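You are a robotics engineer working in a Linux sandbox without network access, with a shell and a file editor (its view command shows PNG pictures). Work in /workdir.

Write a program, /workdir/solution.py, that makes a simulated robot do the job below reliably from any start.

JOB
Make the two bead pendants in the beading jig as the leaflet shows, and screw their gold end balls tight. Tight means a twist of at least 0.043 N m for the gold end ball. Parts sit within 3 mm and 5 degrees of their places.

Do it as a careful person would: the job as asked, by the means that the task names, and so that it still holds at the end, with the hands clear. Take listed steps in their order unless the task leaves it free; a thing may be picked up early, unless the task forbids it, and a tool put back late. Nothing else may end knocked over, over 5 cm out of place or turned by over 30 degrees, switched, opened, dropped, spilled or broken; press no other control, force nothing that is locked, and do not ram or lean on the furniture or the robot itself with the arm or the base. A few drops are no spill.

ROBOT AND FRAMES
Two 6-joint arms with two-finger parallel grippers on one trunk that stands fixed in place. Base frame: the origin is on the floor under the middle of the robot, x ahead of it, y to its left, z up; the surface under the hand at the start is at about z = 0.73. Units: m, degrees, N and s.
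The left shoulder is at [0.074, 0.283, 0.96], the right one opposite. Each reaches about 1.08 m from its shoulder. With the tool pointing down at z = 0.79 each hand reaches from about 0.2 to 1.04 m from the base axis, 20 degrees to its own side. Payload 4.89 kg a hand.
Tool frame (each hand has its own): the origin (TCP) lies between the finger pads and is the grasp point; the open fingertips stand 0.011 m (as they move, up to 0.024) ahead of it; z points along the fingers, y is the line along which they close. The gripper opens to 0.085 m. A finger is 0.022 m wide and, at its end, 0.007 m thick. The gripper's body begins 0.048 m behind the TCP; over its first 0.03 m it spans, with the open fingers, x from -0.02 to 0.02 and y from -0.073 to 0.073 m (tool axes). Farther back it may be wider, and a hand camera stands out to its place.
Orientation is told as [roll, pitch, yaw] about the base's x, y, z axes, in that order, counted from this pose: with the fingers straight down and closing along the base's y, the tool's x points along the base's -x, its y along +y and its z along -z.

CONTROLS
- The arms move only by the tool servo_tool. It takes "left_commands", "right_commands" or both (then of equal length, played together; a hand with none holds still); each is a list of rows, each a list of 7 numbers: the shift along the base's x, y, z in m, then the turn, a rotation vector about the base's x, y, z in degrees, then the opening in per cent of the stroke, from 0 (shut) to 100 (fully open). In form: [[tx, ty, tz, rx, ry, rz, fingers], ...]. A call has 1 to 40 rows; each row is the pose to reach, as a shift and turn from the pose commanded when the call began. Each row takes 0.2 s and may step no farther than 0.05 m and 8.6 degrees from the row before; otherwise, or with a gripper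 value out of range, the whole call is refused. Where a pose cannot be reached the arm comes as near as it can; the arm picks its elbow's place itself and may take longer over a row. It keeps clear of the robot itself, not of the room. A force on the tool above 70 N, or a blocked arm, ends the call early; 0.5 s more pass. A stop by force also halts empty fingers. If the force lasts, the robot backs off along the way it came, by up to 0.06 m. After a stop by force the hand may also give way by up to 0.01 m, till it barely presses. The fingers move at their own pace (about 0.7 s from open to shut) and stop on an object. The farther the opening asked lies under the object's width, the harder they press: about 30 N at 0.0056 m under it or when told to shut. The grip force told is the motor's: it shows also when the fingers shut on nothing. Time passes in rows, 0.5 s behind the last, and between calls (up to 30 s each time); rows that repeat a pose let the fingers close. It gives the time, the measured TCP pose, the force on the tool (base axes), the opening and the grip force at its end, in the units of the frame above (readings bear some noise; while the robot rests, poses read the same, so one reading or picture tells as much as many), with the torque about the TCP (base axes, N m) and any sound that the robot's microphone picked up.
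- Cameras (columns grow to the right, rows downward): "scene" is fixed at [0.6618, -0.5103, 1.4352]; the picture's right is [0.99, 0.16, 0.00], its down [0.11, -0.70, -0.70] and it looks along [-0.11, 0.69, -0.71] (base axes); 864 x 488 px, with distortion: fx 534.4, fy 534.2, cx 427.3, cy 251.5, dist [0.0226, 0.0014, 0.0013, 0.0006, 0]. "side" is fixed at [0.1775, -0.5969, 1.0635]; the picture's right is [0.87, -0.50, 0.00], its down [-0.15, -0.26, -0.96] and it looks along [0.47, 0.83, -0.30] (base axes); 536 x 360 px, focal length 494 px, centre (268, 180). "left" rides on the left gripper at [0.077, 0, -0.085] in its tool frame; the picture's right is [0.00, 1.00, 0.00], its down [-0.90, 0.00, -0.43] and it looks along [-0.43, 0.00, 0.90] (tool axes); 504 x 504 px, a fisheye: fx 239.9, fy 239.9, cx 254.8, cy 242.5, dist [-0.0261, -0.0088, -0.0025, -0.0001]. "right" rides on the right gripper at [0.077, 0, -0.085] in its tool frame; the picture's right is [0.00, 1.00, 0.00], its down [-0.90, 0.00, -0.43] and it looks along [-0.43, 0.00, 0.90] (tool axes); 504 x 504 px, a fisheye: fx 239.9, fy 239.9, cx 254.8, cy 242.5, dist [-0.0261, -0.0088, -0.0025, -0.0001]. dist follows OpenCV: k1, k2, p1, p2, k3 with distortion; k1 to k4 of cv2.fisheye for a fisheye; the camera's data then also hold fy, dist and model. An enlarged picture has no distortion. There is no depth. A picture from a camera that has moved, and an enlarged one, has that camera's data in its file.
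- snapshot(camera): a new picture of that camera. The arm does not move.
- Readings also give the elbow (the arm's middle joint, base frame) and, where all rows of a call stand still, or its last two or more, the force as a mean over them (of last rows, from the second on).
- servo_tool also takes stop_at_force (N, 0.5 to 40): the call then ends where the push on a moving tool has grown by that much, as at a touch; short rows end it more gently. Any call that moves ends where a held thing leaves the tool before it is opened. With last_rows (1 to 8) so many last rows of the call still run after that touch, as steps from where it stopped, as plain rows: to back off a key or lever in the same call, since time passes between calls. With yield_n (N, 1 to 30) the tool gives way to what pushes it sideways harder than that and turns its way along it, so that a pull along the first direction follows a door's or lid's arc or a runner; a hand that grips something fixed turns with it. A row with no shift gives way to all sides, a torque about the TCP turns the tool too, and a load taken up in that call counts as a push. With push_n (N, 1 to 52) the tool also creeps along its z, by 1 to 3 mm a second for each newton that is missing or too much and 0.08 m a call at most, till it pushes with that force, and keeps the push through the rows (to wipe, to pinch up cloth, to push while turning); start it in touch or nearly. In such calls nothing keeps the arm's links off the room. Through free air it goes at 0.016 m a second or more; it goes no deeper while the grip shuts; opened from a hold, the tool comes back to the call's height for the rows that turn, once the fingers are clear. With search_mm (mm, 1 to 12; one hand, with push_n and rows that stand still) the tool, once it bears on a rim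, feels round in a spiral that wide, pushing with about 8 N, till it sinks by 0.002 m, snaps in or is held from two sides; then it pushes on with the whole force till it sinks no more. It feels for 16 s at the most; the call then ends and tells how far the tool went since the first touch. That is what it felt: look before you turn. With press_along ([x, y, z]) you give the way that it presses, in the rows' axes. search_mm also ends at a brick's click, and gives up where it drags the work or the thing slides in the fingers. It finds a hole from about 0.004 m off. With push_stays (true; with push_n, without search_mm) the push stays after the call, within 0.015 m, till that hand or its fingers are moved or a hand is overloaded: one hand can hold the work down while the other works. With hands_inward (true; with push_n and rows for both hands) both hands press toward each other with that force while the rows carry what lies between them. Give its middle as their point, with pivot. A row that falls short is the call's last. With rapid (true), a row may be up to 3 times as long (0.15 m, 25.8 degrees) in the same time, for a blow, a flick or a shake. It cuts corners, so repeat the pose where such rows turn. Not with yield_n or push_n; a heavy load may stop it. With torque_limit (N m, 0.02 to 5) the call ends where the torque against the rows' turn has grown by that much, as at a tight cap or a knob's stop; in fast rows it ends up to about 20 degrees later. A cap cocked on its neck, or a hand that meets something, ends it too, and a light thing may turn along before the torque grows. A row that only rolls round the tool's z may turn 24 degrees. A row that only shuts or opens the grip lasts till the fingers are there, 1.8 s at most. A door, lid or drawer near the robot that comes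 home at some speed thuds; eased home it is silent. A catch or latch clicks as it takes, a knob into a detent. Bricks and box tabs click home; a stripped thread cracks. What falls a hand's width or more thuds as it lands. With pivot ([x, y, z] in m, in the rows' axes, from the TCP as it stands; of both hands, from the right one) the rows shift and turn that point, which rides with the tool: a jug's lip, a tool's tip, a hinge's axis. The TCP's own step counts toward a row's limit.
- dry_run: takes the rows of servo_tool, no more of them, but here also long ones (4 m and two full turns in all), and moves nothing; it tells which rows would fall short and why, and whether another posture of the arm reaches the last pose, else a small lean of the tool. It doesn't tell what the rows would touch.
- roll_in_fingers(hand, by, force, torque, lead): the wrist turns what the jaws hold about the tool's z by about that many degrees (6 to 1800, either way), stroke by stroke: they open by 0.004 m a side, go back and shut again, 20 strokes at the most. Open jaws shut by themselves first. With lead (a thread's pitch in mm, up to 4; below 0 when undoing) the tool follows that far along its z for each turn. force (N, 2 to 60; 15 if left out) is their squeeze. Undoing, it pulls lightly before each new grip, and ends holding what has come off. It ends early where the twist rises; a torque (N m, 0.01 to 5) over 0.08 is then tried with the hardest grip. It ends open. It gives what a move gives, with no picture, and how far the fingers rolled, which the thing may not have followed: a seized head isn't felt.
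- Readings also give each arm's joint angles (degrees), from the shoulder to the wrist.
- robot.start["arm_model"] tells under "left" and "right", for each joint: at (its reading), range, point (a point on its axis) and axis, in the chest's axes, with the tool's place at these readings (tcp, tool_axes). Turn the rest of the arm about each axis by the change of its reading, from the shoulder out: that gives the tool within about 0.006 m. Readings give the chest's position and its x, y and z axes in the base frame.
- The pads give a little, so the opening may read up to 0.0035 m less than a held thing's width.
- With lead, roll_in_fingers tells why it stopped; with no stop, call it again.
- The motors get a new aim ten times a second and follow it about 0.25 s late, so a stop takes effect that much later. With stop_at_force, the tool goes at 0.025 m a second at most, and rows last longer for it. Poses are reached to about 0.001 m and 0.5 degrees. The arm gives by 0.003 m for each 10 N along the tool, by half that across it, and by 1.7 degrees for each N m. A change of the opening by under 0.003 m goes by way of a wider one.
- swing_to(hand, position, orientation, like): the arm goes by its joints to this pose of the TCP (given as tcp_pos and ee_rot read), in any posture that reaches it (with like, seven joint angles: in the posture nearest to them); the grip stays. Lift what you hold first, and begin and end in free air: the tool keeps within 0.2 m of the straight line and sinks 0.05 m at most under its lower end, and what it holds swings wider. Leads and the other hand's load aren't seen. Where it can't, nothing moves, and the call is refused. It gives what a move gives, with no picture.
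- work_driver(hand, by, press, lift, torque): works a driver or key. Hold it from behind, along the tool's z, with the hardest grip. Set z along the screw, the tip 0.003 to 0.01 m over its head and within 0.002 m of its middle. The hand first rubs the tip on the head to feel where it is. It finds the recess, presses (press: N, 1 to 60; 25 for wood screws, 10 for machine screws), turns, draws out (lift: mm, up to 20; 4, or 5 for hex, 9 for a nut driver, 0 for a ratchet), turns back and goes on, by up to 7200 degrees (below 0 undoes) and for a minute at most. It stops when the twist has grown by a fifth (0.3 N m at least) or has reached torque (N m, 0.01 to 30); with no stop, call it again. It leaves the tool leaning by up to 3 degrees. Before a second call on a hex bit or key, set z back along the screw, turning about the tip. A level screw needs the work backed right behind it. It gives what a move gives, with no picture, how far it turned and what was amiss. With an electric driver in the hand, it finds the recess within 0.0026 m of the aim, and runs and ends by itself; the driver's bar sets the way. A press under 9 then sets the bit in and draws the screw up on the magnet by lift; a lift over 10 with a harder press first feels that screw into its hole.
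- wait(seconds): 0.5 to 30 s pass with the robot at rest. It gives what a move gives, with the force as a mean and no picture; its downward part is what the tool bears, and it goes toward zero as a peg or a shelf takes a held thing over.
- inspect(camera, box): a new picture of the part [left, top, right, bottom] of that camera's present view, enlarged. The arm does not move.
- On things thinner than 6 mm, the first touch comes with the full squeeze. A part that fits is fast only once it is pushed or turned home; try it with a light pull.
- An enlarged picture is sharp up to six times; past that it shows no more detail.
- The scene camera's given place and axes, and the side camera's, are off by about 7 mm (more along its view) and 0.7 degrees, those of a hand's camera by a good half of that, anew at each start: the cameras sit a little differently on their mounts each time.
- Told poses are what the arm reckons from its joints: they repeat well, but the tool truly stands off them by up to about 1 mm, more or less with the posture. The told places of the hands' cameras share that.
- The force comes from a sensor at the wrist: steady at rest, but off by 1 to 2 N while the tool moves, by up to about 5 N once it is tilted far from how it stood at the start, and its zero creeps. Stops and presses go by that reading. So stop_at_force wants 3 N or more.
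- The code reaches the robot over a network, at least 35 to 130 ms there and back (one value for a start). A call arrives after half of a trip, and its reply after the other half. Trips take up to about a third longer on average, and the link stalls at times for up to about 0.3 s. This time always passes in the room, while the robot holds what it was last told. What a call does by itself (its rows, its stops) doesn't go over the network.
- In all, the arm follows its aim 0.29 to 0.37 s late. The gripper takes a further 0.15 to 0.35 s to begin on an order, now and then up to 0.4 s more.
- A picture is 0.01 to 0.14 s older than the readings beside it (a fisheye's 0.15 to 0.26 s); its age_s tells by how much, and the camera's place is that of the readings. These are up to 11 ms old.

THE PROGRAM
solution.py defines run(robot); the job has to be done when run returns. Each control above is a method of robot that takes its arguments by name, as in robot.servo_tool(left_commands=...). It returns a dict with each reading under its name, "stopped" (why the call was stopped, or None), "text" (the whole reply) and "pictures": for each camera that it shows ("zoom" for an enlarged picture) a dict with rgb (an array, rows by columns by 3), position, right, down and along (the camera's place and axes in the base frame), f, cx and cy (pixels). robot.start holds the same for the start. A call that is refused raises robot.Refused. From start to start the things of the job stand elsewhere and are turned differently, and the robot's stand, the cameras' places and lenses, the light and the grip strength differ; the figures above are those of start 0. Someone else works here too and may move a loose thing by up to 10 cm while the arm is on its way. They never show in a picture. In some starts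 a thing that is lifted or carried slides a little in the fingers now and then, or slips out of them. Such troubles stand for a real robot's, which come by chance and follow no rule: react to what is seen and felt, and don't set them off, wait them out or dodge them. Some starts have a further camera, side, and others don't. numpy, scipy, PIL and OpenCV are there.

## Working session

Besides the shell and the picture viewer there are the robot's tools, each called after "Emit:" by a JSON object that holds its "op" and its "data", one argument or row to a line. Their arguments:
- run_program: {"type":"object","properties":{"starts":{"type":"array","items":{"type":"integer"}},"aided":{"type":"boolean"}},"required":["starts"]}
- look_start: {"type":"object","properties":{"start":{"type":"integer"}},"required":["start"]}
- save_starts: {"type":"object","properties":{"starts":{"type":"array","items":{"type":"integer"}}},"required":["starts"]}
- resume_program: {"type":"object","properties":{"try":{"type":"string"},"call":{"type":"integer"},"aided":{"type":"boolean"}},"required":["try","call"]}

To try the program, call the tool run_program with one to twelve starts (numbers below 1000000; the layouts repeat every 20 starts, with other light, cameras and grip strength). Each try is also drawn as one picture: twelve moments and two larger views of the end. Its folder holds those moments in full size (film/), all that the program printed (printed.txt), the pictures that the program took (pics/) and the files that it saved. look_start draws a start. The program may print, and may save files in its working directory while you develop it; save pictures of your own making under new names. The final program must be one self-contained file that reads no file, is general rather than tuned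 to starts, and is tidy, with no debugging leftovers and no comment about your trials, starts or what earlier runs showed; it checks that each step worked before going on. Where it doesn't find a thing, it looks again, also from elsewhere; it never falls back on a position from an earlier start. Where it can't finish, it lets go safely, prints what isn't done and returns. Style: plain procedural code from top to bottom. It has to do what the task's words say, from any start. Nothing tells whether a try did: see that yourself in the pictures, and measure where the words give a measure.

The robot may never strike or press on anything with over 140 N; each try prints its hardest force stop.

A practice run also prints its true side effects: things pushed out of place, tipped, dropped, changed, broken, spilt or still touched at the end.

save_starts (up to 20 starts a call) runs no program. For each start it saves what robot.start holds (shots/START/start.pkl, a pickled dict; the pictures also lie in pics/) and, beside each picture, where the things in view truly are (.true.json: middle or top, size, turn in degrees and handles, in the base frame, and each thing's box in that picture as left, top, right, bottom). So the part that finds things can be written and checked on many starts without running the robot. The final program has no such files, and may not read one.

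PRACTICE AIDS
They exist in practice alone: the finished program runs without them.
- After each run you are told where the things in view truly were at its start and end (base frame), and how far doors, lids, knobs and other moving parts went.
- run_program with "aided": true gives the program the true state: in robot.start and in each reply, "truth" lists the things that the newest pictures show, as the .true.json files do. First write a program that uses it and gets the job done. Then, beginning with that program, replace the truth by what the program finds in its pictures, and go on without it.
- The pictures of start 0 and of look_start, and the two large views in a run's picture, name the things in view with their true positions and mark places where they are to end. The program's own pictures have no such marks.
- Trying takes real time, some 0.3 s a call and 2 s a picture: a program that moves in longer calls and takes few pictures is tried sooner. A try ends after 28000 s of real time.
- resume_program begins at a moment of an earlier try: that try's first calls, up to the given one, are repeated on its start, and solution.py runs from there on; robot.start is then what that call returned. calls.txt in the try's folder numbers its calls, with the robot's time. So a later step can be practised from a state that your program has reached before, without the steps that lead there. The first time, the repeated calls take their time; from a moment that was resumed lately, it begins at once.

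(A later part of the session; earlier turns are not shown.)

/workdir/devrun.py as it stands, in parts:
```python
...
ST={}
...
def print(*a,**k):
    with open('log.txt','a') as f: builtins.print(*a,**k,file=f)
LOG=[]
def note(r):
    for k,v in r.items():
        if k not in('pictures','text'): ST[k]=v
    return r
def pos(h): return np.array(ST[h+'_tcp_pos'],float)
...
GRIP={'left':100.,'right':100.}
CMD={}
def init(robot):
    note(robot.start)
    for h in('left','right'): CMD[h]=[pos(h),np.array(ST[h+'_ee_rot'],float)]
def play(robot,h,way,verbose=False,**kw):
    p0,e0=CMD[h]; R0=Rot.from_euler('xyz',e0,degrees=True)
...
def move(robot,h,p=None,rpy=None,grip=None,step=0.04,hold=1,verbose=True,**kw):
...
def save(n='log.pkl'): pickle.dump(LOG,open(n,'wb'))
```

View /workdir/tmp/a.png

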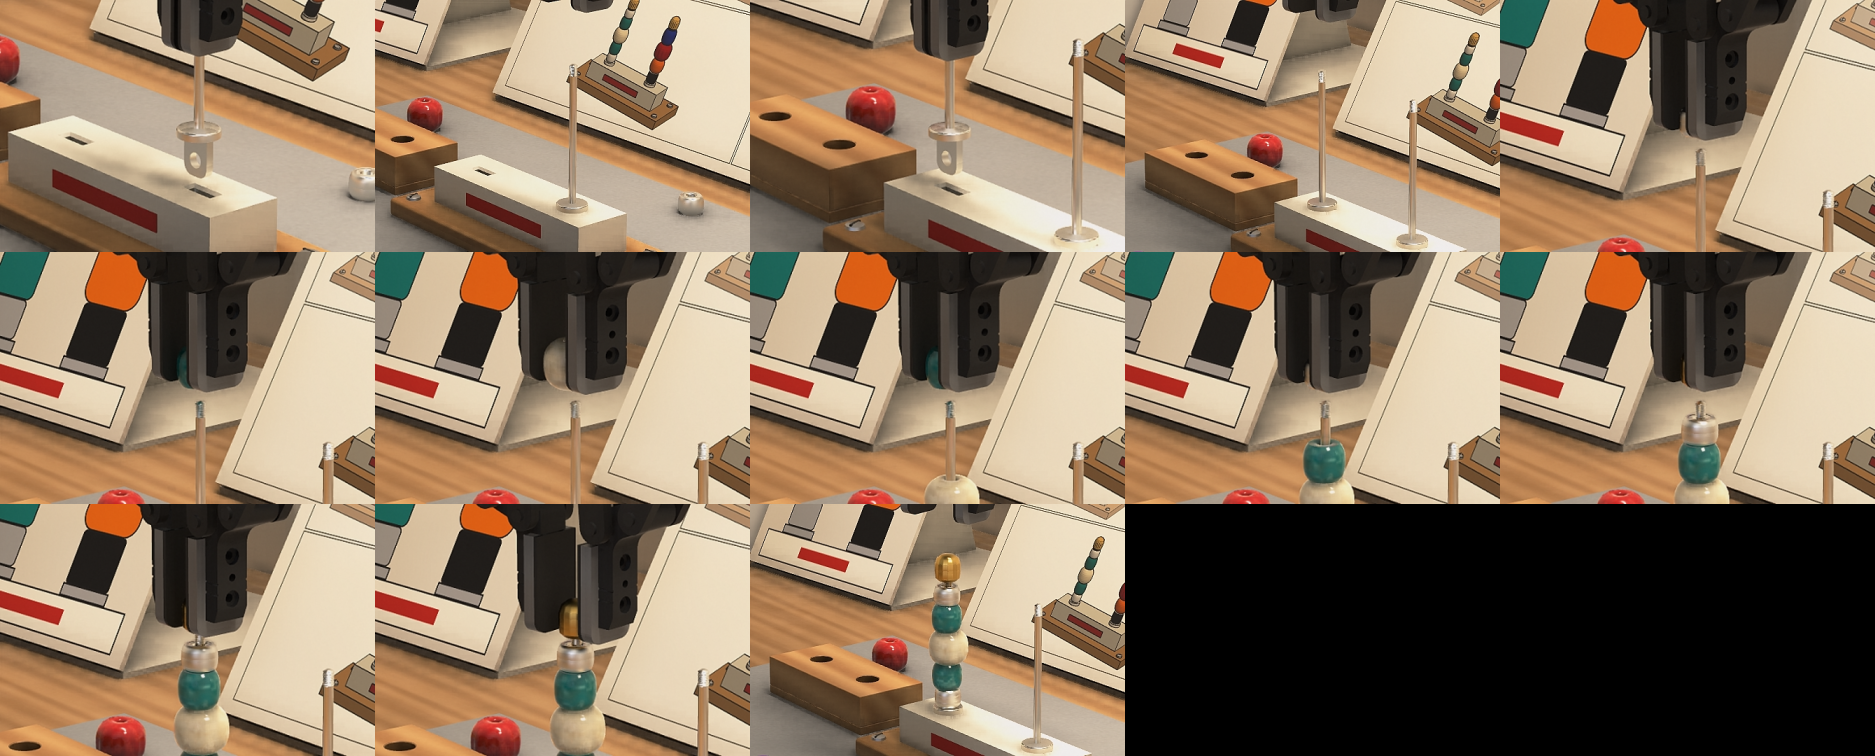

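View /workdir/tmp/b.png

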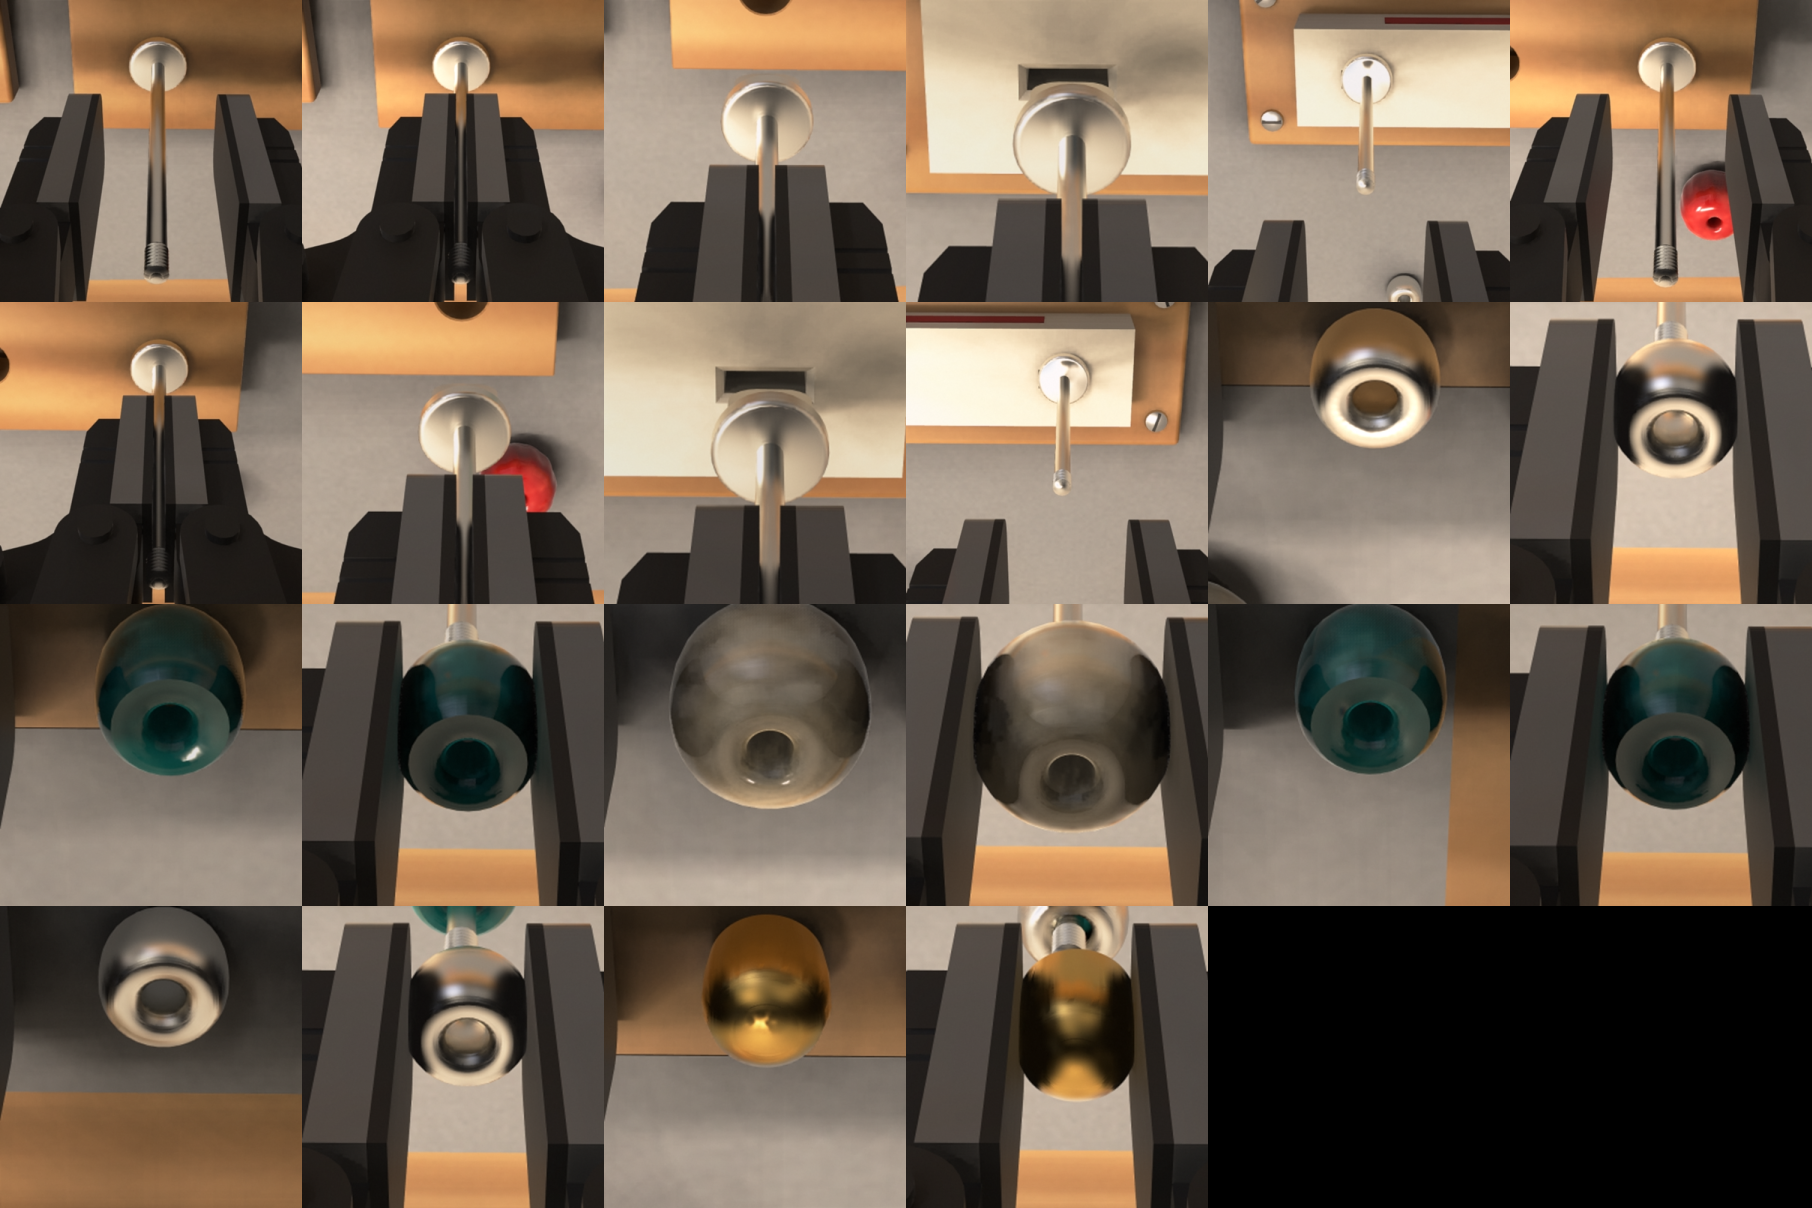

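```bash
cd /workdir; python3 - <<'E'
s=open('/workdir/devrun.py').read()
s=s.replace("    note(robot.start)\n","    note(robot.start)\n    if 'left_tcp_pos' not in ST: note(robot.wait(seconds=0.5))\n")
open('/workdir/devrun.py','w').write(s)
E
cat > exp.py <<'E'
def brief(r,h='left'):
    t=r['text'].split('\n')
    print(r['time_s'],pos(h),ST[h+'_ee_rot'],'F',ST[h+'_contact_force'],'T',ST[h+'_torque'],ST[h+'_finger_gap'],ST[h+'_grasp_force'],'|',r['stopped'],'|',[x for x in t if not x.startswith(('left_','right_','chest','time_s'))],[k for k in r if not k.startswith(('left_','right_','chest','time_s'))])
def run(robot):
    init(robot)
    h='left'
    r=note(robot.roll_in_fingers(hand=h,by=1800,force=15,torque=0.05,lead=0.7)); brief(r)
    if not r['stopped']:
        r=note(robot.roll_in_fingers(hand=h,by=1800,force=15,torque=0.05,lead=0.7)); brief(r)
    LOG.append(('side','side',robot.inspect(camera='side',box=[230,100,380,250])['pictures']['zoom'],dict(ST),None))
    r=note(robot.wait(seconds=0.5)); brief(r)
    print([t for t in r.get('truth',[]) if 'gold' in t['name']])
    r=note(robot.roll_in_fingers(hand=h,by=60,force=15,torque=0.06,lead=0.7)); brief(r)
    save()
E
cat devrun.py exp.py > solution.py
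```

```text
(no output)
```

Emit:
{"op": "resume_program", "data": {
  "try": "runs/006_start11",
  "call": 127,
  "aided": true
}}

```text
start 11: the program ran to its end; ended at 318 s after 5 calls; force stops 0; side effects: none; picture: runs/007_start11/film.png
truly, at the start (base frame, m): pendant bar middle [0.65, 0.269, 0.783], turned -91.0 degrees; silver spacer bead middle [0.483, 0.037, 0.735], turned 53.0 degrees; teal barrel bead middle [0.477, 0.184, 0.737], turned 159.0 degrees; cream round bead middle [0.524, 0.014, 0.739], turned 128.0 degrees; teal barrel bead middle [0.622, 0.332, 0.737], turned 44.0 degrees; silver spacer bead middle [0.738, 0.077, 0.735], turned 17.0 degrees; pendant bar middle [0.649, 0.221, 0.783], turned -91.0 degrees; black drum bead middle [0.593, -0.142, 0.736], turned 126.0 degrees; orange round bead middle [0.525, 0.082, 0.738], turned -9.0 degrees; red melon bead middle [0.713, 0.284, 0.739], turned -57.0 degrees; blue barrel bead middle [0.643, -0.153, 0.739], turned -15.0 degrees; gold end ball middle [0.474, 0.1, 0.737], turned -159.0 degrees; gold end ball middle [0.701, -0.026, 0.737], turned -52.0 degrees; green round bead middle [0.613, -0.099, 0.738], turned -90.0 degrees; purple barrel bead middle [0.543, 0.168, 0.737], turned -90.0 degrees; guide plate middle [0.668, -0.283, 0.751], turned -90.0 degrees
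truly, at the end (base frame, m): pendant bar middle [0.638, 0.132, 0.79], turned -94.0 degrees; silver spacer bead middle [0.638, 0.132, 0.768], turned 56.0 degrees; teal barrel bead middle [0.638, 0.133, 0.78], turned 153.0 degrees; cream round bead middle [0.638, 0.132, 0.796], turned 115.0 degrees; teal barrel bead middle [0.638, 0.132, 0.812], turned 36.0 degrees; silver spacer bead middle [0.638, 0.132, 0.824], turned 19.0 degrees; pendant bar middle [0.638, 0.061, 0.79], turned -90.0 degrees; black drum bead middle [0.593, -0.142, 0.736], turned 126.0 degrees; orange round bead middle [0.525, 0.082, 0.738], turned -9.0 degrees; red melon bead middle [0.713, 0.284, 0.739], turned -57.0 degrees; blue barrel bead middle [0.643, -0.153, 0.739], turned -15.0 degrees; gold end ball middle [0.638, 0.132, 0.837], turned -162.0 degrees; gold end ball middle [0.701, -0.026, 0.737], turned -52.0 degrees; purple barrel bead middle [0.543, 0.168, 0.737], turned -90.0 degrees; findings block middle [0.65, 0.245, 0.741], turned -91.0 degrees; pendant leaflet middle [0.882, 0.096, 0.863], turned -90.0 degrees
```

```bash
cd /workdir; ls runs; cat runs/007*/log.txt
```

```text
002_start11
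003_start11
004_start11
005_start11
006_start11
007_start11
271.8 [0.6376 0.1319 0.8572] [0.1, 0.6, -169.8] F [0.7, -1.1, 0.3] T [0.16, 0.11, 0.02] 0.02 0.1 | None | ['fingers rolled: 900.0', 'strokes: 6'] ['stopped', 'text', 'fingers rolled', 'strokes', 'truth', 'pictures']
304.6 [0.6379 0.132  0.8574] [0.3, -0.8, -10.2] F [0.7, -0.8, 0.0] T [0.1, 0.12, 0.02] 0.02 0.1 | the twist at the wrist rose to the torque asked for | ['fingers rolled: 188.0', 'strokes: 4', 'stopped: the twist at the wrist rose to the torque asked for'] ['stopped', 'text', 'fingers rolled', 'strokes', 'truth', 'pictures']
305.8 [0.6379 0.132  0.8574] [0.3, -0.8, -10.2] F [0.6, -0.6, -0.1] T [0.09, 0.11, 0.01] 0.02 0.0 | None | [] ['stopped', 'text', 'truth', 'pictures']
[{'name': 'gold end ball', 'centre': [0.638, 0.132, 0.837], 'size': [0.014, 0.014, 0.014], 'yaw': -163.0, 'tilt': 0, 'foot_top_z': [0.83, 0.844]}, {'name': 'gold end ball', 'centre': [0.701, -0.026, 0.737], 'size': [0.014, 0.014, 0.014], 'yaw': -52.0, 'tilt': 0, 'foot_top_z': [0.73, 0.744]}]
317.6 [0.6379 0.1319 0.8575] [0.3, -0.9, -17.2] F [0.6, -0.6, 0.1] T [0.05, 0.07, 0.02] 0.02 0.1 | the twist at the wrist rose to the torque asked for | ['fingers rolled: 1.0', 'strokes: 2', 'stopped: the twist at the wrist rose to the torque asked for'] ['stopped', 'text', 'fingers rolled', 'strokes', 'truth', 'pictures']
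```

```bash
cd /workdir; cat > exp.py <<'E'
def brief(n,r,h='left'):
    t=r['text'].split('\n')
    print(n,r['time_s'],pos(h),ST[h+'_ee_rot'],'F',ST[h+'_contact_force'],'T',ST[h+'_torque'],ST[h+'_finger_gap'],ST[h+'_grasp_force'],'|',(r['stopped'] or '')[:70],'|',[x[:80] for x in t if not x.startswith(('left','right','chest','time_s','stopped'))])
def turn(robot,h,by,step,dz=0,**kw):
    p,e=CMD[h]; n=int(np.ceil(abs(by)/step))
    return play(robot,h,[(p+[0,0,dz*k/n],e+[0,0,by*k/n],GRIP[h]) for k in range(1,n+1)],**kw)
def gold(robot):
    r=robot.inspect(camera='side',box=[250,120,350,220])
    LOG.append(('side','side',r['pictures']['zoom'],dict(ST),None))
    print([(t['centre'],t['yaw'],t['tilt']) for t in r.get('truth',[]) if t['name'][:3] in('gol','pen')])
def run(robot):
    init(robot)
    h='left'; GRIP[h]=26
    move(robot,h,[0.6372,0.1331,0.856],[0,0,-170])
    for i in range(5):
        brief('back',turn(robot,h,135-CMD[h][1][2],23.5))
        brief('grip',move(robot,h,grip=13,hold=0,verbose=False))
        r=turn(robot,h,-310,23.5,-0.0007,torque_limit=0.03); brief('turn',r)
        brief('wait',note(robot.wait(seconds=0.5)))
        brief('open',move(robot,h,grip=26,hold=0,verbose=False))
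        gold(robot)
        if r['stopped']: break
    brief('back',turn(robot,h,135-CMD[h][1][2],23.5))
    brief('wait',note(robot.wait(seconds=0.5)))
    brief('grip',move(robot,h,grip=0,hold=0,verbose=False))
    for i in range(30):
        brief('step',turn(robot,h,-3 if i<20 else -8,8))
        if i%10==9: gold(robot)
    save()
E
cat devrun.py exp.py > solution.py
```

```text
(no output)
```

Emit:
{"op": "resume_program", "data": {
  "try": "runs/006_start11",
  "call": 127,
  "aided": true
}}

```text
start 11: the program ran to its end; ended at 282 s after 61 calls; force stops 0; side effects: pendant end is still touched; picture: runs/008_start11/film.png
truly, at the start (base frame, m): pendant bar middle [0.65, 0.269, 0.783], turned -91.0 degrees; silver spacer bead middle [0.483, 0.037, 0.735], turned 53.0 degrees; teal barrel bead middle [0.477, 0.184, 0.737], turned 159.0 degrees; cream round bead middle [0.524, 0.014, 0.739], turned 128.0 degrees; teal barrel bead middle [0.622, 0.332, 0.737], turned 44.0 degrees; silver spacer bead middle [0.738, 0.077, 0.735], turned 17.0 degrees; pendant bar middle [0.649, 0.221, 0.783], turned -91.0 degrees; black drum bead middle [0.593, -0.142, 0.736], turned 126.0 degrees; orange round bead middle [0.525, 0.082, 0.738], turned -9.0 degrees; red melon bead middle [0.713, 0.284, 0.739], turned -57.0 degrees; blue barrel bead middle [0.643, -0.153, 0.739], turned -15.0 degrees; gold end ball middle [0.474, 0.1, 0.737], turned -159.0 degrees; gold end ball middle [0.701, -0.026, 0.737], turned -52.0 degrees; green round bead middle [0.613, -0.099, 0.738], turned -90.0 degrees; purple barrel bead middle [0.543, 0.168, 0.737], turned -90.0 degrees; guide plate middle [0.668, -0.283, 0.751], turned -90.0 degrees
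truly, at the end (base frame, m): pendant bar middle [0.637, 0.133, 0.79], turned -97.0 degrees; silver spacer bead middle [0.637, 0.132, 0.768], turned 54.0 degrees; teal barrel bead middle [0.637, 0.133, 0.78], turned 150.0 degrees; cream round bead middle [0.637, 0.133, 0.796], turned 112.0 degrees; teal barrel bead middle [0.636, 0.133, 0.812], turned 33.0 degrees; silver spacer bead middle [0.636, 0.133, 0.824], turned 16.0 degrees; pendant bar middle [0.638, 0.061, 0.79], turned -90.0 degrees; black drum bead middle [0.593, -0.142, 0.736], turned 126.0 degrees; orange round bead middle [0.525, 0.082, 0.738], turned -9.0 degrees; red melon bead middle [0.713, 0.284, 0.739], turned -57.0 degrees; blue barrel bead middle [0.643, -0.153, 0.739], turned -15.0 degrees; gold end ball middle [0.636, 0.133, 0.837], turned -164.0 degrees; gold end ball middle [0.701, -0.026, 0.737], turned -52.0 degrees; purple barrel bead middle [0.543, 0.168, 0.737], turned -90.0 degrees; findings block middle [0.65, 0.245, 0.741], turned -91.0 degrees; pendant leaflet middle [0.882, 0.096, 0.863], turned -90.0 degrees
```

```bash
cd /workdir; cut -c1-230 runs/008*/log.txt
```

```text
move left t 211.8 tgt [0.6372 0.1331 0.856 ] at [0.637  0.133  0.8565] [0.1, 0.1, -170.2] F [0.7, -0.6, 0.4] gap 0.022 0.1 None None
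back 215.1 [0.6372 0.133  0.8563] [0.0, 0.0, 135.1] F [0.3, -0.4, 0.6] T [0.04, 0.04, 0.03] 0.022 0.0 |  | []
grip 216.2 [0.6369 0.133  0.8563] [-0.1, 0.1, 135.1] F [0.5, -0.2, 0.9] T [0.03, 0.06, 0.03] 0.0132 7.1 |  | []
turn 219.7 [0.6371 0.1332 0.8559] [-0.1, 0.0, -175.2] F [0.5, -1.1, 0.4] T [0.14, 0.04, 0.03] 0.0132 7.5 |  | []
wait 220.7 [0.6371 0.1332 0.8559] [-0.1, 0.0, -175.0] F [0.3, -1.0, 0.4] T [0.14, 0.02, 0.02] 0.0132 7.2 |  | []
open 222.0 [0.6371 0.1332 0.8559] [-0.1, 0.0, -175.0] F [0.2, -1.0, 0.3] T [0.13, 0.01, 0.01] 0.022 0.1 |  | []
[([0.638, 0.133, 0.79], -94.0, 0), ([0.638, 0.061, 0.79], -90.0, 0), ([0.638, 0.133, 0.839], -96.0, 0), ([0.701, -0.026, 0.737], -52.0, 0), ([0.882, 0.096, 0.863], -90.0, 0)]
back 225.6 [0.6371 0.1332 0.8557] [0.0, 0.0, 135.0] F [0.5, -0.7, 0.0] T [0.09, 0.08, 0.03] 0.022 0.1 |  | []
grip 226.9 [0.6371 0.1332 0.8557] [0.0, 0.0, 135.0] F [0.4, -0.8, 0.3] T [0.11, 0.06, 0.03] 0.0136 7.9 |  | []
turn 230.3 [0.6372 0.133  0.8552] [0.0, -0.1, -175.1] F [0.6, -0.6, 0.6] T [0.11, 0.08, 0.02] 0.0136 8.0 |  | []
wait 231.4 [0.6373 0.1331 0.8552] [0.0, -0.1, -174.9] F [0.5, -0.9, 0.7] T [0.15, 0.08, 0.02] 0.0136 8.1 |  | []
open 232.7 [0.6373 0.1331 0.8552] [0.0, -0.1, -174.9] F [0.9, -0.8, 0.6] T [0.14, 0.15, 0.02] 0.022 0.0 |  | []
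[([0.638, 0.133, 0.79], -94.0, 0), ([0.638, 0.061, 0.79], -90.0, 0), ([0.638, 0.133, 0.838], -46.0, 0), ([0.701, -0.026, 0.737], -52.0, 0), ([0.882, 0.096, 0.863], -90.0, 0)]
back 236.2 [0.6373 0.133  0.855 ] [0.0, -0.1, 135.1] F [0.9, -0.6, 0.9] T [0.09, 0.12, 0.05] 0.022 0.0 |  | []
grip 237.5 [0.6372 0.1331 0.855 ] [0.0, -0.1, 135.1] F [0.6, -1.0, 0.5] T [0.14, 0.08, 0.04] 0.0136 7.1 |  | []
turn 241.8 [0.6369 0.1331 0.8545] [-0.1, -0.1, -175.2] F [0.9, -0.9, 0.5] T [0.15, 0.1, 0.03] 0.0136 7.7 |  | []
wait 242.8 [0.6369 0.1331 0.8545] [0.0, -0.1, -175.0] F [0.9, -1.0, 0.6] T [0.16, 0.09, 0.02] 0.0136 7.6 |  | []
open 244.1 [0.6369 0.1331 0.8545] [0.0, -0.1, -175.0] F [0.8, -1.0, 0.5] T [0.15, 0.11, 0.02] 0.022 0.1 |  | []
[([0.638, 0.132, 0.79], -94.0, 0), ([0.638, 0.061, 0.79], -90.0, 0), ([0.638, 0.132, 0.837], 5.0, 0), ([0.701, -0.026, 0.737], -52.0, 0), ([0.882, 0.096, 0.863], -90.0, 0)]
back 247.7 [0.6368 0.1331 0.8541] [-0.1, -0.1, 135.0] F [1.0, -0.8, 0.2] T [0.11, 0.12, 0.01] 0.022 0.0 |  | []
grip 248.9 [0.6368 0.1331 0.8541] [-0.1, -0.1, 134.9] F [0.8, -0.8, -0.1] T [0.12, 0.11, 0.0] 0.0136 6.8 |  | []
move left t 250.2 tgt [0.6372 0.1331 0.8532] at [0.637  0.1332 0.8541] [-0.2, -0.1, 99.3] F [1.2, -0.6, 0.1] gap 0.0136 7.3 stopped in row 3 (left hand): the torque grew by the amount asked; the commanded pose is now the measured 
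turn 250.2 [0.637  0.1332 0.8541] [-0.2, -0.1, 99.3] F [1.2, -0.6, 0.1] T [0.08, 0.16, 0.0] 0.0136 7.3 | stopped in row 3 (left hand): the torque grew by the amount asked; the | []
wait 251.2 [0.637  0.1333 0.8541] [-0.2, -0.1, 99.3] F [1.1, -1.1, 0.4] T [0.16, 0.13, -0.01] 0.0136 7.2 |  | []
open 252.3 [0.637  0.1332 0.8541] [-0.2, -0.1, 99.3] F [0.8, -1.2, 0.4] T [0.17, 0.11, 0.0] 0.022 0.1 |  | []
[([0.638, 0.132, 0.79], -86.0, 0), ([0.638, 0.061, 0.79], -90.0, 0), ([0.638, 0.132, 0.837], -31.0, 0), ([0.701, -0.026, 0.737], -52.0, 0), ([0.882, 0.096, 0.863], -90.0, 0)]
back 253.4 [0.637  0.1332 0.8542] [-0.1, -0.1, 135.3] F [0.9, -1.1, 0.4] T [0.15, 0.14, 0.03] 0.022 0.0 |  | []
wait 254.5 [0.637  0.1332 0.8542] [-0.2, -0.1, 135.1] F [1.0, -0.9, 0.3] T [0.12, 0.15, 0.02] 0.022 0.1 |  | []
grip 255.8 [0.637  0.1332 0.8542] [-0.2, -0.1, 135.1] F [0.7, -0.9, 0.3] T [0.11, 0.13, 0.01] 0.0132 37.0 |  | []
step 256.6 [0.637  0.1332 0.8542] [-0.2, -0.1, 132.1] F [0.5, -0.6, 0.3] T [0.07, 0.08, 0.03] 0.0132 36.7 |  | []
step 257.5 [0.637  0.1332 0.8542] [-0.2, -0.1, 129.3] F [0.9, -1.0, -0.6] T [0.13, 0.12, 0.02] 0.0132 36.7 |  | []
step 258.4 [0.6371 0.1332 0.8542] [-0.2, -0.1, 126.3] F [0.9, -0.8, 0.3] T [0.11, 0.11, 0.01] 0.0132 36.6 |  | []
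step 259.2 [0.6371 0.1332 0.8542] [-0.2, -0.1, 123.3] F [0.6, -0.6, 0.3] T [0.1, 0.09, 0.04] 0.0132 36.6 |  | []
step 260.2 [0.6371 0.1332 0.8542] [-0.2, -0.1, 120.0] F [0.4, -0.7, 0.1] T [0.11, 0.03, 0.04] 0.0132 37.1 |  | []
step 261.1 [0.6372 0.1332 0.8542] [-0.2, -0.1, 117.2] F [0.7, -1.0, 0.2] T [0.16, 0.11, 0.03] 0.0132 36.3 |  | []
step 262.0 [0.6372 0.1332 0.8542] [-0.3, -0.1, 114.4] F [1.1, -0.7, 0.3] T [0.1, 0.13, 0.03] 0.0132 36.5 |  | []
step 262.9 [0.6372 0.1332 0.8542] [-0.3, -0.1, 111.2] F [0.6, -0.4, 0.1] T [0.07, 0.03, 0.03] 0.0132 36.8 |  | []
step 263.7 [0.6373 0.1333 0.8542] [-0.3, -0.1, 108.3] F [1.0, -0.6, 0.2] T [0.11, 0.11, 0.03] 0.0132 36.5 |  | []
step 264.6 [0.6373 0.1333 0.8542] [-0.3, -0.1, 105.1] F [1.0, -0.7, 0.2] T [0.13, 0.13, 0.03] 0.0132 36.7 |  | []
[([0.638, 0.132, 0.79], -94.0, 0), ([0.638, 0.061, 0.79], -90.0, 0), ([0.638, 0.132, 0.837], -61.0, 0), ([0.701, -0.026, 0.737], -52.0, 0), ([0.882, 0.096, 0.863], -90.0, 0)]
step 265.6 [0.6373 0.1333 0.8542] [-0.3, -0.1, 102.1] F [1.1, -0.9, 0.3] T [0.14, 0.1, 0.04] 0.0132 36.9 |  | []
step 266.4 [0.6374 0.1333 0.8542] [-0.3, -0.1, 99.3] F [0.8, -0.7, 0.6] T [0.13, 0.1, 0.03] 0.0132 36.6 |  | []
step 267.5 [0.637  0.1334 0.8542] [-0.4, -0.1, 96.1] F [1.1, -0.6, 0.3] T [0.11, 0.02, 0.02] 0.0132 36.4 |  | []
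step 268.3 [0.6374 0.1334 0.8542] [-0.2, -0.2, 93.2] F [1.4, -1.0, 0.2] T [0.16, 0.07, 0.02] 0.0132 36.7 |  | []
step 269.2 [0.6374 0.1334 0.8542] [-0.2, -0.2, 90.4] F [1.0, -0.6, -0.3] T [0.11, 0.11, 0.02] 0.0132 37.1 |  | []
step 270.1 [0.6371 0.1334 0.8542] [-0.4, -0.2, 87.3] F [1.3, -0.9, 0.2] T [0.14, 0.05, 0.02] 0.0132 36.6 |  | []
step 270.9 [0.6372 0.1335 0.8542] [-0.4, -0.2, 84.1] F [1.1, -0.9, 0.2] T [0.15, 0.1, 0.02] 0.0132 36.9 |  | []
step 271.8 [0.6375 0.1336 0.8544] [-0.1, -0.2, 81.2] F [1.6, -1.4, 0.6] T [0.23, 0.0, 0.04] 0.0132 36.5 |  | []
step 272.7 [0.637  0.1336 0.8544] [-0.2, -0.3, 78.4] F [1.4, -1.0, 0.2] T [0.16, 0.01, 0.02] 0.0132 36.7 |  | []
step 273.6 [0.6371 0.1336 0.8544] [-0.3, -0.3, 75.2] F [1.0, -1.0, 0.4] T [0.15, 0.08, 0.04] 0.0132 36.6 |  | []
[([0.637, 0.132, 0.79], -94.0, 1), ([0.638, 0.061, 0.79], -90.0, 0), ([0.637, 0.132, 0.837], -90.0, 1), ([0.701, -0.026, 0.737], -52.0, 0), ([0.882, 0.096, 0.863], -90.0, 0)]
step 274.5 [0.6372 0.1337 0.8544] [-0.4, -0.3, 67.2] F [0.9, -0.9, 0.2] T [0.14, 0.05, 0.03] 0.0132 36.8 |  | []
step 275.4 [0.6371 0.1337 0.8544] [-0.4, -0.4, 59.3] F [1.9, -0.5, 0.0] T [0.07, 0.01, 0.04] 0.0132 37.0 |  | []
step 276.3 [0.6373 0.1335 0.8544] [-0.2, -0.2, 51.1] F [1.4, -0.9, 0.1] T [0.1, 0.11, 0.04] 0.0132 37.0 |  | []
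step 277.1 [0.6371 0.1334 0.8544] [-0.2, 0.0, 43.4] F [1.4, -1.1, 0.6] T [0.08, -0.07, 0.03] 0.0128 36.8 |  | []
step 278.0 [0.6372 0.1334 0.8544] [-0.3, -0.1, 35.3] F [0.8, -0.8, 0.3] T [0.1, 0.06, 0.04] 0.0128 36.8 |  | []
step 278.9 [0.6373 0.1334 0.8544] [-0.3, -0.1, 27.1] F [1.5, -0.9, 0.3] T [0.11, 0.17, 0.04] 0.0128 37.3 |  | []
step 279.7 [0.6366 0.1332 0.8541] [-0.4, -0.2, 19.5] F [1.0, -1.0, 0.2] T [0.09, 0.08, 0.06] 0.0128 36.8 |  | []
step 280.6 [0.6368 0.1332 0.8541] [-0.4, -0.2, 11.4] F [0.9, -0.9, 0.4] T [0.12, 0.07, 0.07] 0.0128 36.9 |  | []
step 281.4 [0.637  0.1328 0.854 ] [-0.1, -0.2, 3.3] F [1.4, -1.2, 0.2] T [0.16, 0.11, 0.08] 0.0128 37.5 |  | []
step 282.3 [0.6369 0.1328 0.854 ] [-0.2, 0.0, -4.8] F [2.1, -1.1, -0.2] T [0.14, 0.03, 0.11] 0.0128 36.8 |  | []
[([0.637, 0.133, 0.79], -97.0, 1), ([0.638, 0.061, 0.79], -90.0, 0), ([0.636, 0.133, 0.837], -164.0, 1), ([0.701, -0.026, 0.737], -52.0, 0), ([0.882, 0.096, 0.863], -90.0, 0)]
```

```bash
cd /workdir; head -2 runs/008*/calls.txt; tail -3 runs/008*/calls.txt; python3 - <<'E'
s=open('/workdir/exp.py').read()
s=s[:s.index('def run(')]+'''def tz(robot,n=6):
    return np.mean([robot.wait(seconds=0.5)['left_torque'][2] for i in range(n)]).round(3)
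def run(robot):
    init(robot)
    h='left'; GRIP[h]=0
    print('tz',tz(robot))
    for i in range(14):
        brief('step',turn(robot,h,-8,8))
        if i%4==3: gold(robot)
    print('tz',tz(robot))
    brief('open',move(robot,h,grip=26,hold=0,verbose=False))
    print('tz',[robot.wait(seconds=0.5)['left_torque'][2] for i in range(8)])
    print('tz',[robot.wait(seconds=2)['left_torque'][2] for i in range(4)])
    print('tz',[robot.servo_tool(left_commands=[[0,0,0,0,0,0,26]]*5)['left_torque'][2] for i in range(6)])
    gold(robot)
    move(robot,h,pos(h)+[0,0,0.05])
'''
open('/workdir/exp.py','w').write(s)
E
cat devrun.py exp.py > solution.py
```

```text
1 2.9 s servo_tool
2 5.0 s servo_tool
186 281.4 s servo_tool
187 282.3 s servo_tool
188 282.4 s inspect
```

Emit:
{"op": "resume_program", "data": {
  "try": "runs/008_start11",
  "call": 188,
  "aided": true
}}

```text
start 11: the program ran to its end; ended at 339 s after 50 calls; force stops 0; side effects: none; picture: runs/009_start11/film.png
truly, at the start (base frame, m): pendant bar middle [0.65, 0.269, 0.783], turned -91.0 degrees; silver spacer bead middle [0.483, 0.037, 0.735], turned 53.0 degrees; teal barrel bead middle [0.477, 0.184, 0.737], turned 159.0 degrees; cream round bead middle [0.524, 0.014, 0.739], turned 128.0 degrees; teal barrel bead middle [0.622, 0.332, 0.737], turned 44.0 degrees; silver spacer bead middle [0.738, 0.077, 0.735], turned 17.0 degrees; pendant bar middle [0.649, 0.221, 0.783], turned -91.0 degrees; black drum bead middle [0.593, -0.142, 0.736], turned 126.0 degrees; orange round bead middle [0.525, 0.082, 0.738], turned -9.0 degrees; red melon bead middle [0.713, 0.284, 0.739], turned -57.0 degrees; blue barrel bead middle [0.643, -0.153, 0.739], turned -15.0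 degrees; gold end ball middle [0.474, 0.1, 0.737], turned -159.0 degrees; gold end ball middle [0.701, -0.026, 0.737], turned -52.0 degrees; green round bead middle [0.613, -0.099, 0.738], turned -90.0 degrees; purple barrel bead middle [0.543, 0.168, 0.737], turned -90.0 degrees; guide plate middle [0.668, -0.283, 0.751], turned -90.0 degrees
truly, at the end (base frame, m): pendant bar middle [0.638, 0.133, 0.79], turned -93.0 degrees; silver spacer bead middle [0.638, 0.132, 0.768], turned 57.0 degrees; teal barrel bead middle [0.638, 0.133, 0.78], turned 154.0 degrees; cream round bead middle [0.638, 0.132, 0.796], turned 115.0 degrees; teal barrel bead middle [0.637, 0.133, 0.812], turned 37.0 degrees; silver spacer bead middle [0.638, 0.133, 0.824], turned 19.0 degrees; pendant bar middle [0.638, 0.061, 0.79], turned -90.0 degrees; black drum bead middle [0.593, -0.142, 0.736], turned 126.0 degrees; orange round bead middle [0.525, 0.082, 0.738], turned -9.0 degrees; red melon bead middle [0.713, 0.284, 0.739], turned -57.0 degrees; blue barrel bead middle [0.643, -0.153, 0.739], turned -15.0 degrees; gold end ball middle [0.638, 0.133, 0.837], turned -161.0 degrees; gold end ball middle [0.701, -0.026, 0.737], turned -52.0 degrees; purple barrel bead middle [0.543, 0.168, 0.737], turned -90.0 degrees; findings block middle [0.65, 0.245, 0.741], turned -91.0 degrees; pendant leaflet middle [0.882, 0.096, 0.863], turned -90.0 degrees
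```

```bash
cd /workdir; cut -c1-200 runs/009*/log.txt
```

```text
tz 0.1
step 289.7 [0.6375 0.133  0.854 ] [-0.2, 0.0, -12.5] F [1.8, -0.9, 0.1] T [0.11, 0.08, 0.21] 0.0128 37.1 |  | []
step 290.6 [0.637  0.1331 0.854 ] [-0.2, -0.1, -20.5] F [1.1, -1.0, 0.1] T [0.16, 0.06, 0.23] 0.0132 37.3 |  | []
step 291.4 [0.637  0.1332 0.8539] [-0.1, -0.1, -28.4] F [0.9, -0.8, 0.2] T [0.15, 0.13, 0.2] 0.0136 36.3 |  | []
step 292.3 [0.637  0.1331 0.8538] [-0.1, -0.1, -36.6] F [0.4, -0.8, -0.1] T [0.13, 0.06, 0.12] 0.0136 36.5 |  | []
[([0.638, 0.133, 0.79], -97.0, 0), ([0.638, 0.061, 0.79], -90.0, 0), ([0.638, 0.133, 0.837], -166.0, 0), ([0.701, -0.026, 0.737], -52.0, 0), ([0.882, 0.096, 0.863], -90.0, 0)]
step 293.3 [0.6371 0.1332 0.8538] [-0.1, -0.1, -45.0] F [0.3, -0.9, 0.0] T [0.13, 0.04, 0.04] 0.0128 36.5 |  | []
step 294.1 [0.6371 0.1332 0.8538] [-0.1, -0.1, -52.8] F [1.4, -1.0, -0.1] T [0.15, 0.19, 0.11] 0.0128 36.3 |  | []
step 295.0 [0.6372 0.1333 0.8538] [0.0, -0.1, -60.6] F [0.8, -1.0, -0.1] T [0.18, 0.1, 0.25] 0.0128 37.1 |  | []
step 295.9 [0.6373 0.1334 0.8538] [0.0, -0.1, -68.7] F [0.9, -1.2, -0.1] T [0.19, 0.1, 0.23] 0.0132 37.1 |  | []
[([0.638, 0.132, 0.79], -99.0, 0), ([0.638, 0.061, 0.79], -90.0, 0), ([0.638, 0.132, 0.837], -168.0, 0), ([0.701, -0.026, 0.737], -52.0, 0), ([0.882, 0.096, 0.863], -90.0, 0)]
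step 296.8 [0.6366 0.1335 0.8538] [0.2, -0.1, -76.6] F [1.6, -0.4, 0.2] T [0.15, 0.02, 0.17] 0.0136 37.3 |  | []
step 297.7 [0.637  0.1336 0.8538] [0.1, 0.0, -84.7] F [1.5, -0.9, 0.0] T [0.16, 0.08, 0.06] 0.0132 36.1 |  | []
step 298.7 [0.6373 0.1336 0.854 ] [0.0, 0.1, -92.8] F [1.4, -1.0, 0.2] T [0.15, 0.06, 0.05] 0.0128 36.8 |  | []
step 299.6 [0.6371 0.1336 0.854 ] [0.1, 0.1, -100.4] F [2.7, -0.5, -0.1] T [0.1, 0.02, 0.18] 0.0128 36.8 |  | []
[([0.637, 0.132, 0.79], -98.0, 1), ([0.638, 0.061, 0.79], -90.0, 0), ([0.637, 0.132, 0.837], -167.0, 1), ([0.701, -0.026, 0.737], -52.0, 0), ([0.882, 0.096, 0.863], -90.0, 0)]
step 300.5 [0.6374 0.1336 0.854 ] [0.0, 0.2, -108.4] F [3.5, -0.4, 0.2] T [0.04, -0.03, 0.27] 0.0132 36.7 |  | []
step 301.4 [0.6371 0.1335 0.854 ] [0.0, 0.1, -116.6] F [3.2, -1.0, 0.0] T [0.09, 0.0, 0.19] 0.0136 36.9 |  | []
tz 0.188
open 309.1 [0.6371 0.1335 0.854 ] [0.0, 0.1, -117.0] F [0.7, -0.6, 0.0] T [0.09, 0.13, 0.02] 0.0224 0.0 |  | []
tz [0.01, 0.02, 0.02, 0.02, 0.02, 0.01, 0.02, 0.02]
tz [0.02, 0.02, 0.02, 0.02]
tz [0.01, 0.01, 0.0, 0.01, 0.01, 0.02]
[([0.638, 0.133, 0.79], -93.0, 0), ([0.638, 0.061, 0.79], -90.0, 0), ([0.638, 0.133, 0.837], -161.0, 0), ([0.701, -0.026, 0.737], -52.0, 0), ([0.882, 0.096, 0.863], -90.0, 0)]
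move left t 339.4 tgt [0.6371 0.1335 0.904 ] at [0.6369 0.1335 0.9043] [-0.2, 0.0, -117.0] F [0.7, -0.9, 0.0] gap 0.0224 0.0 None None
```

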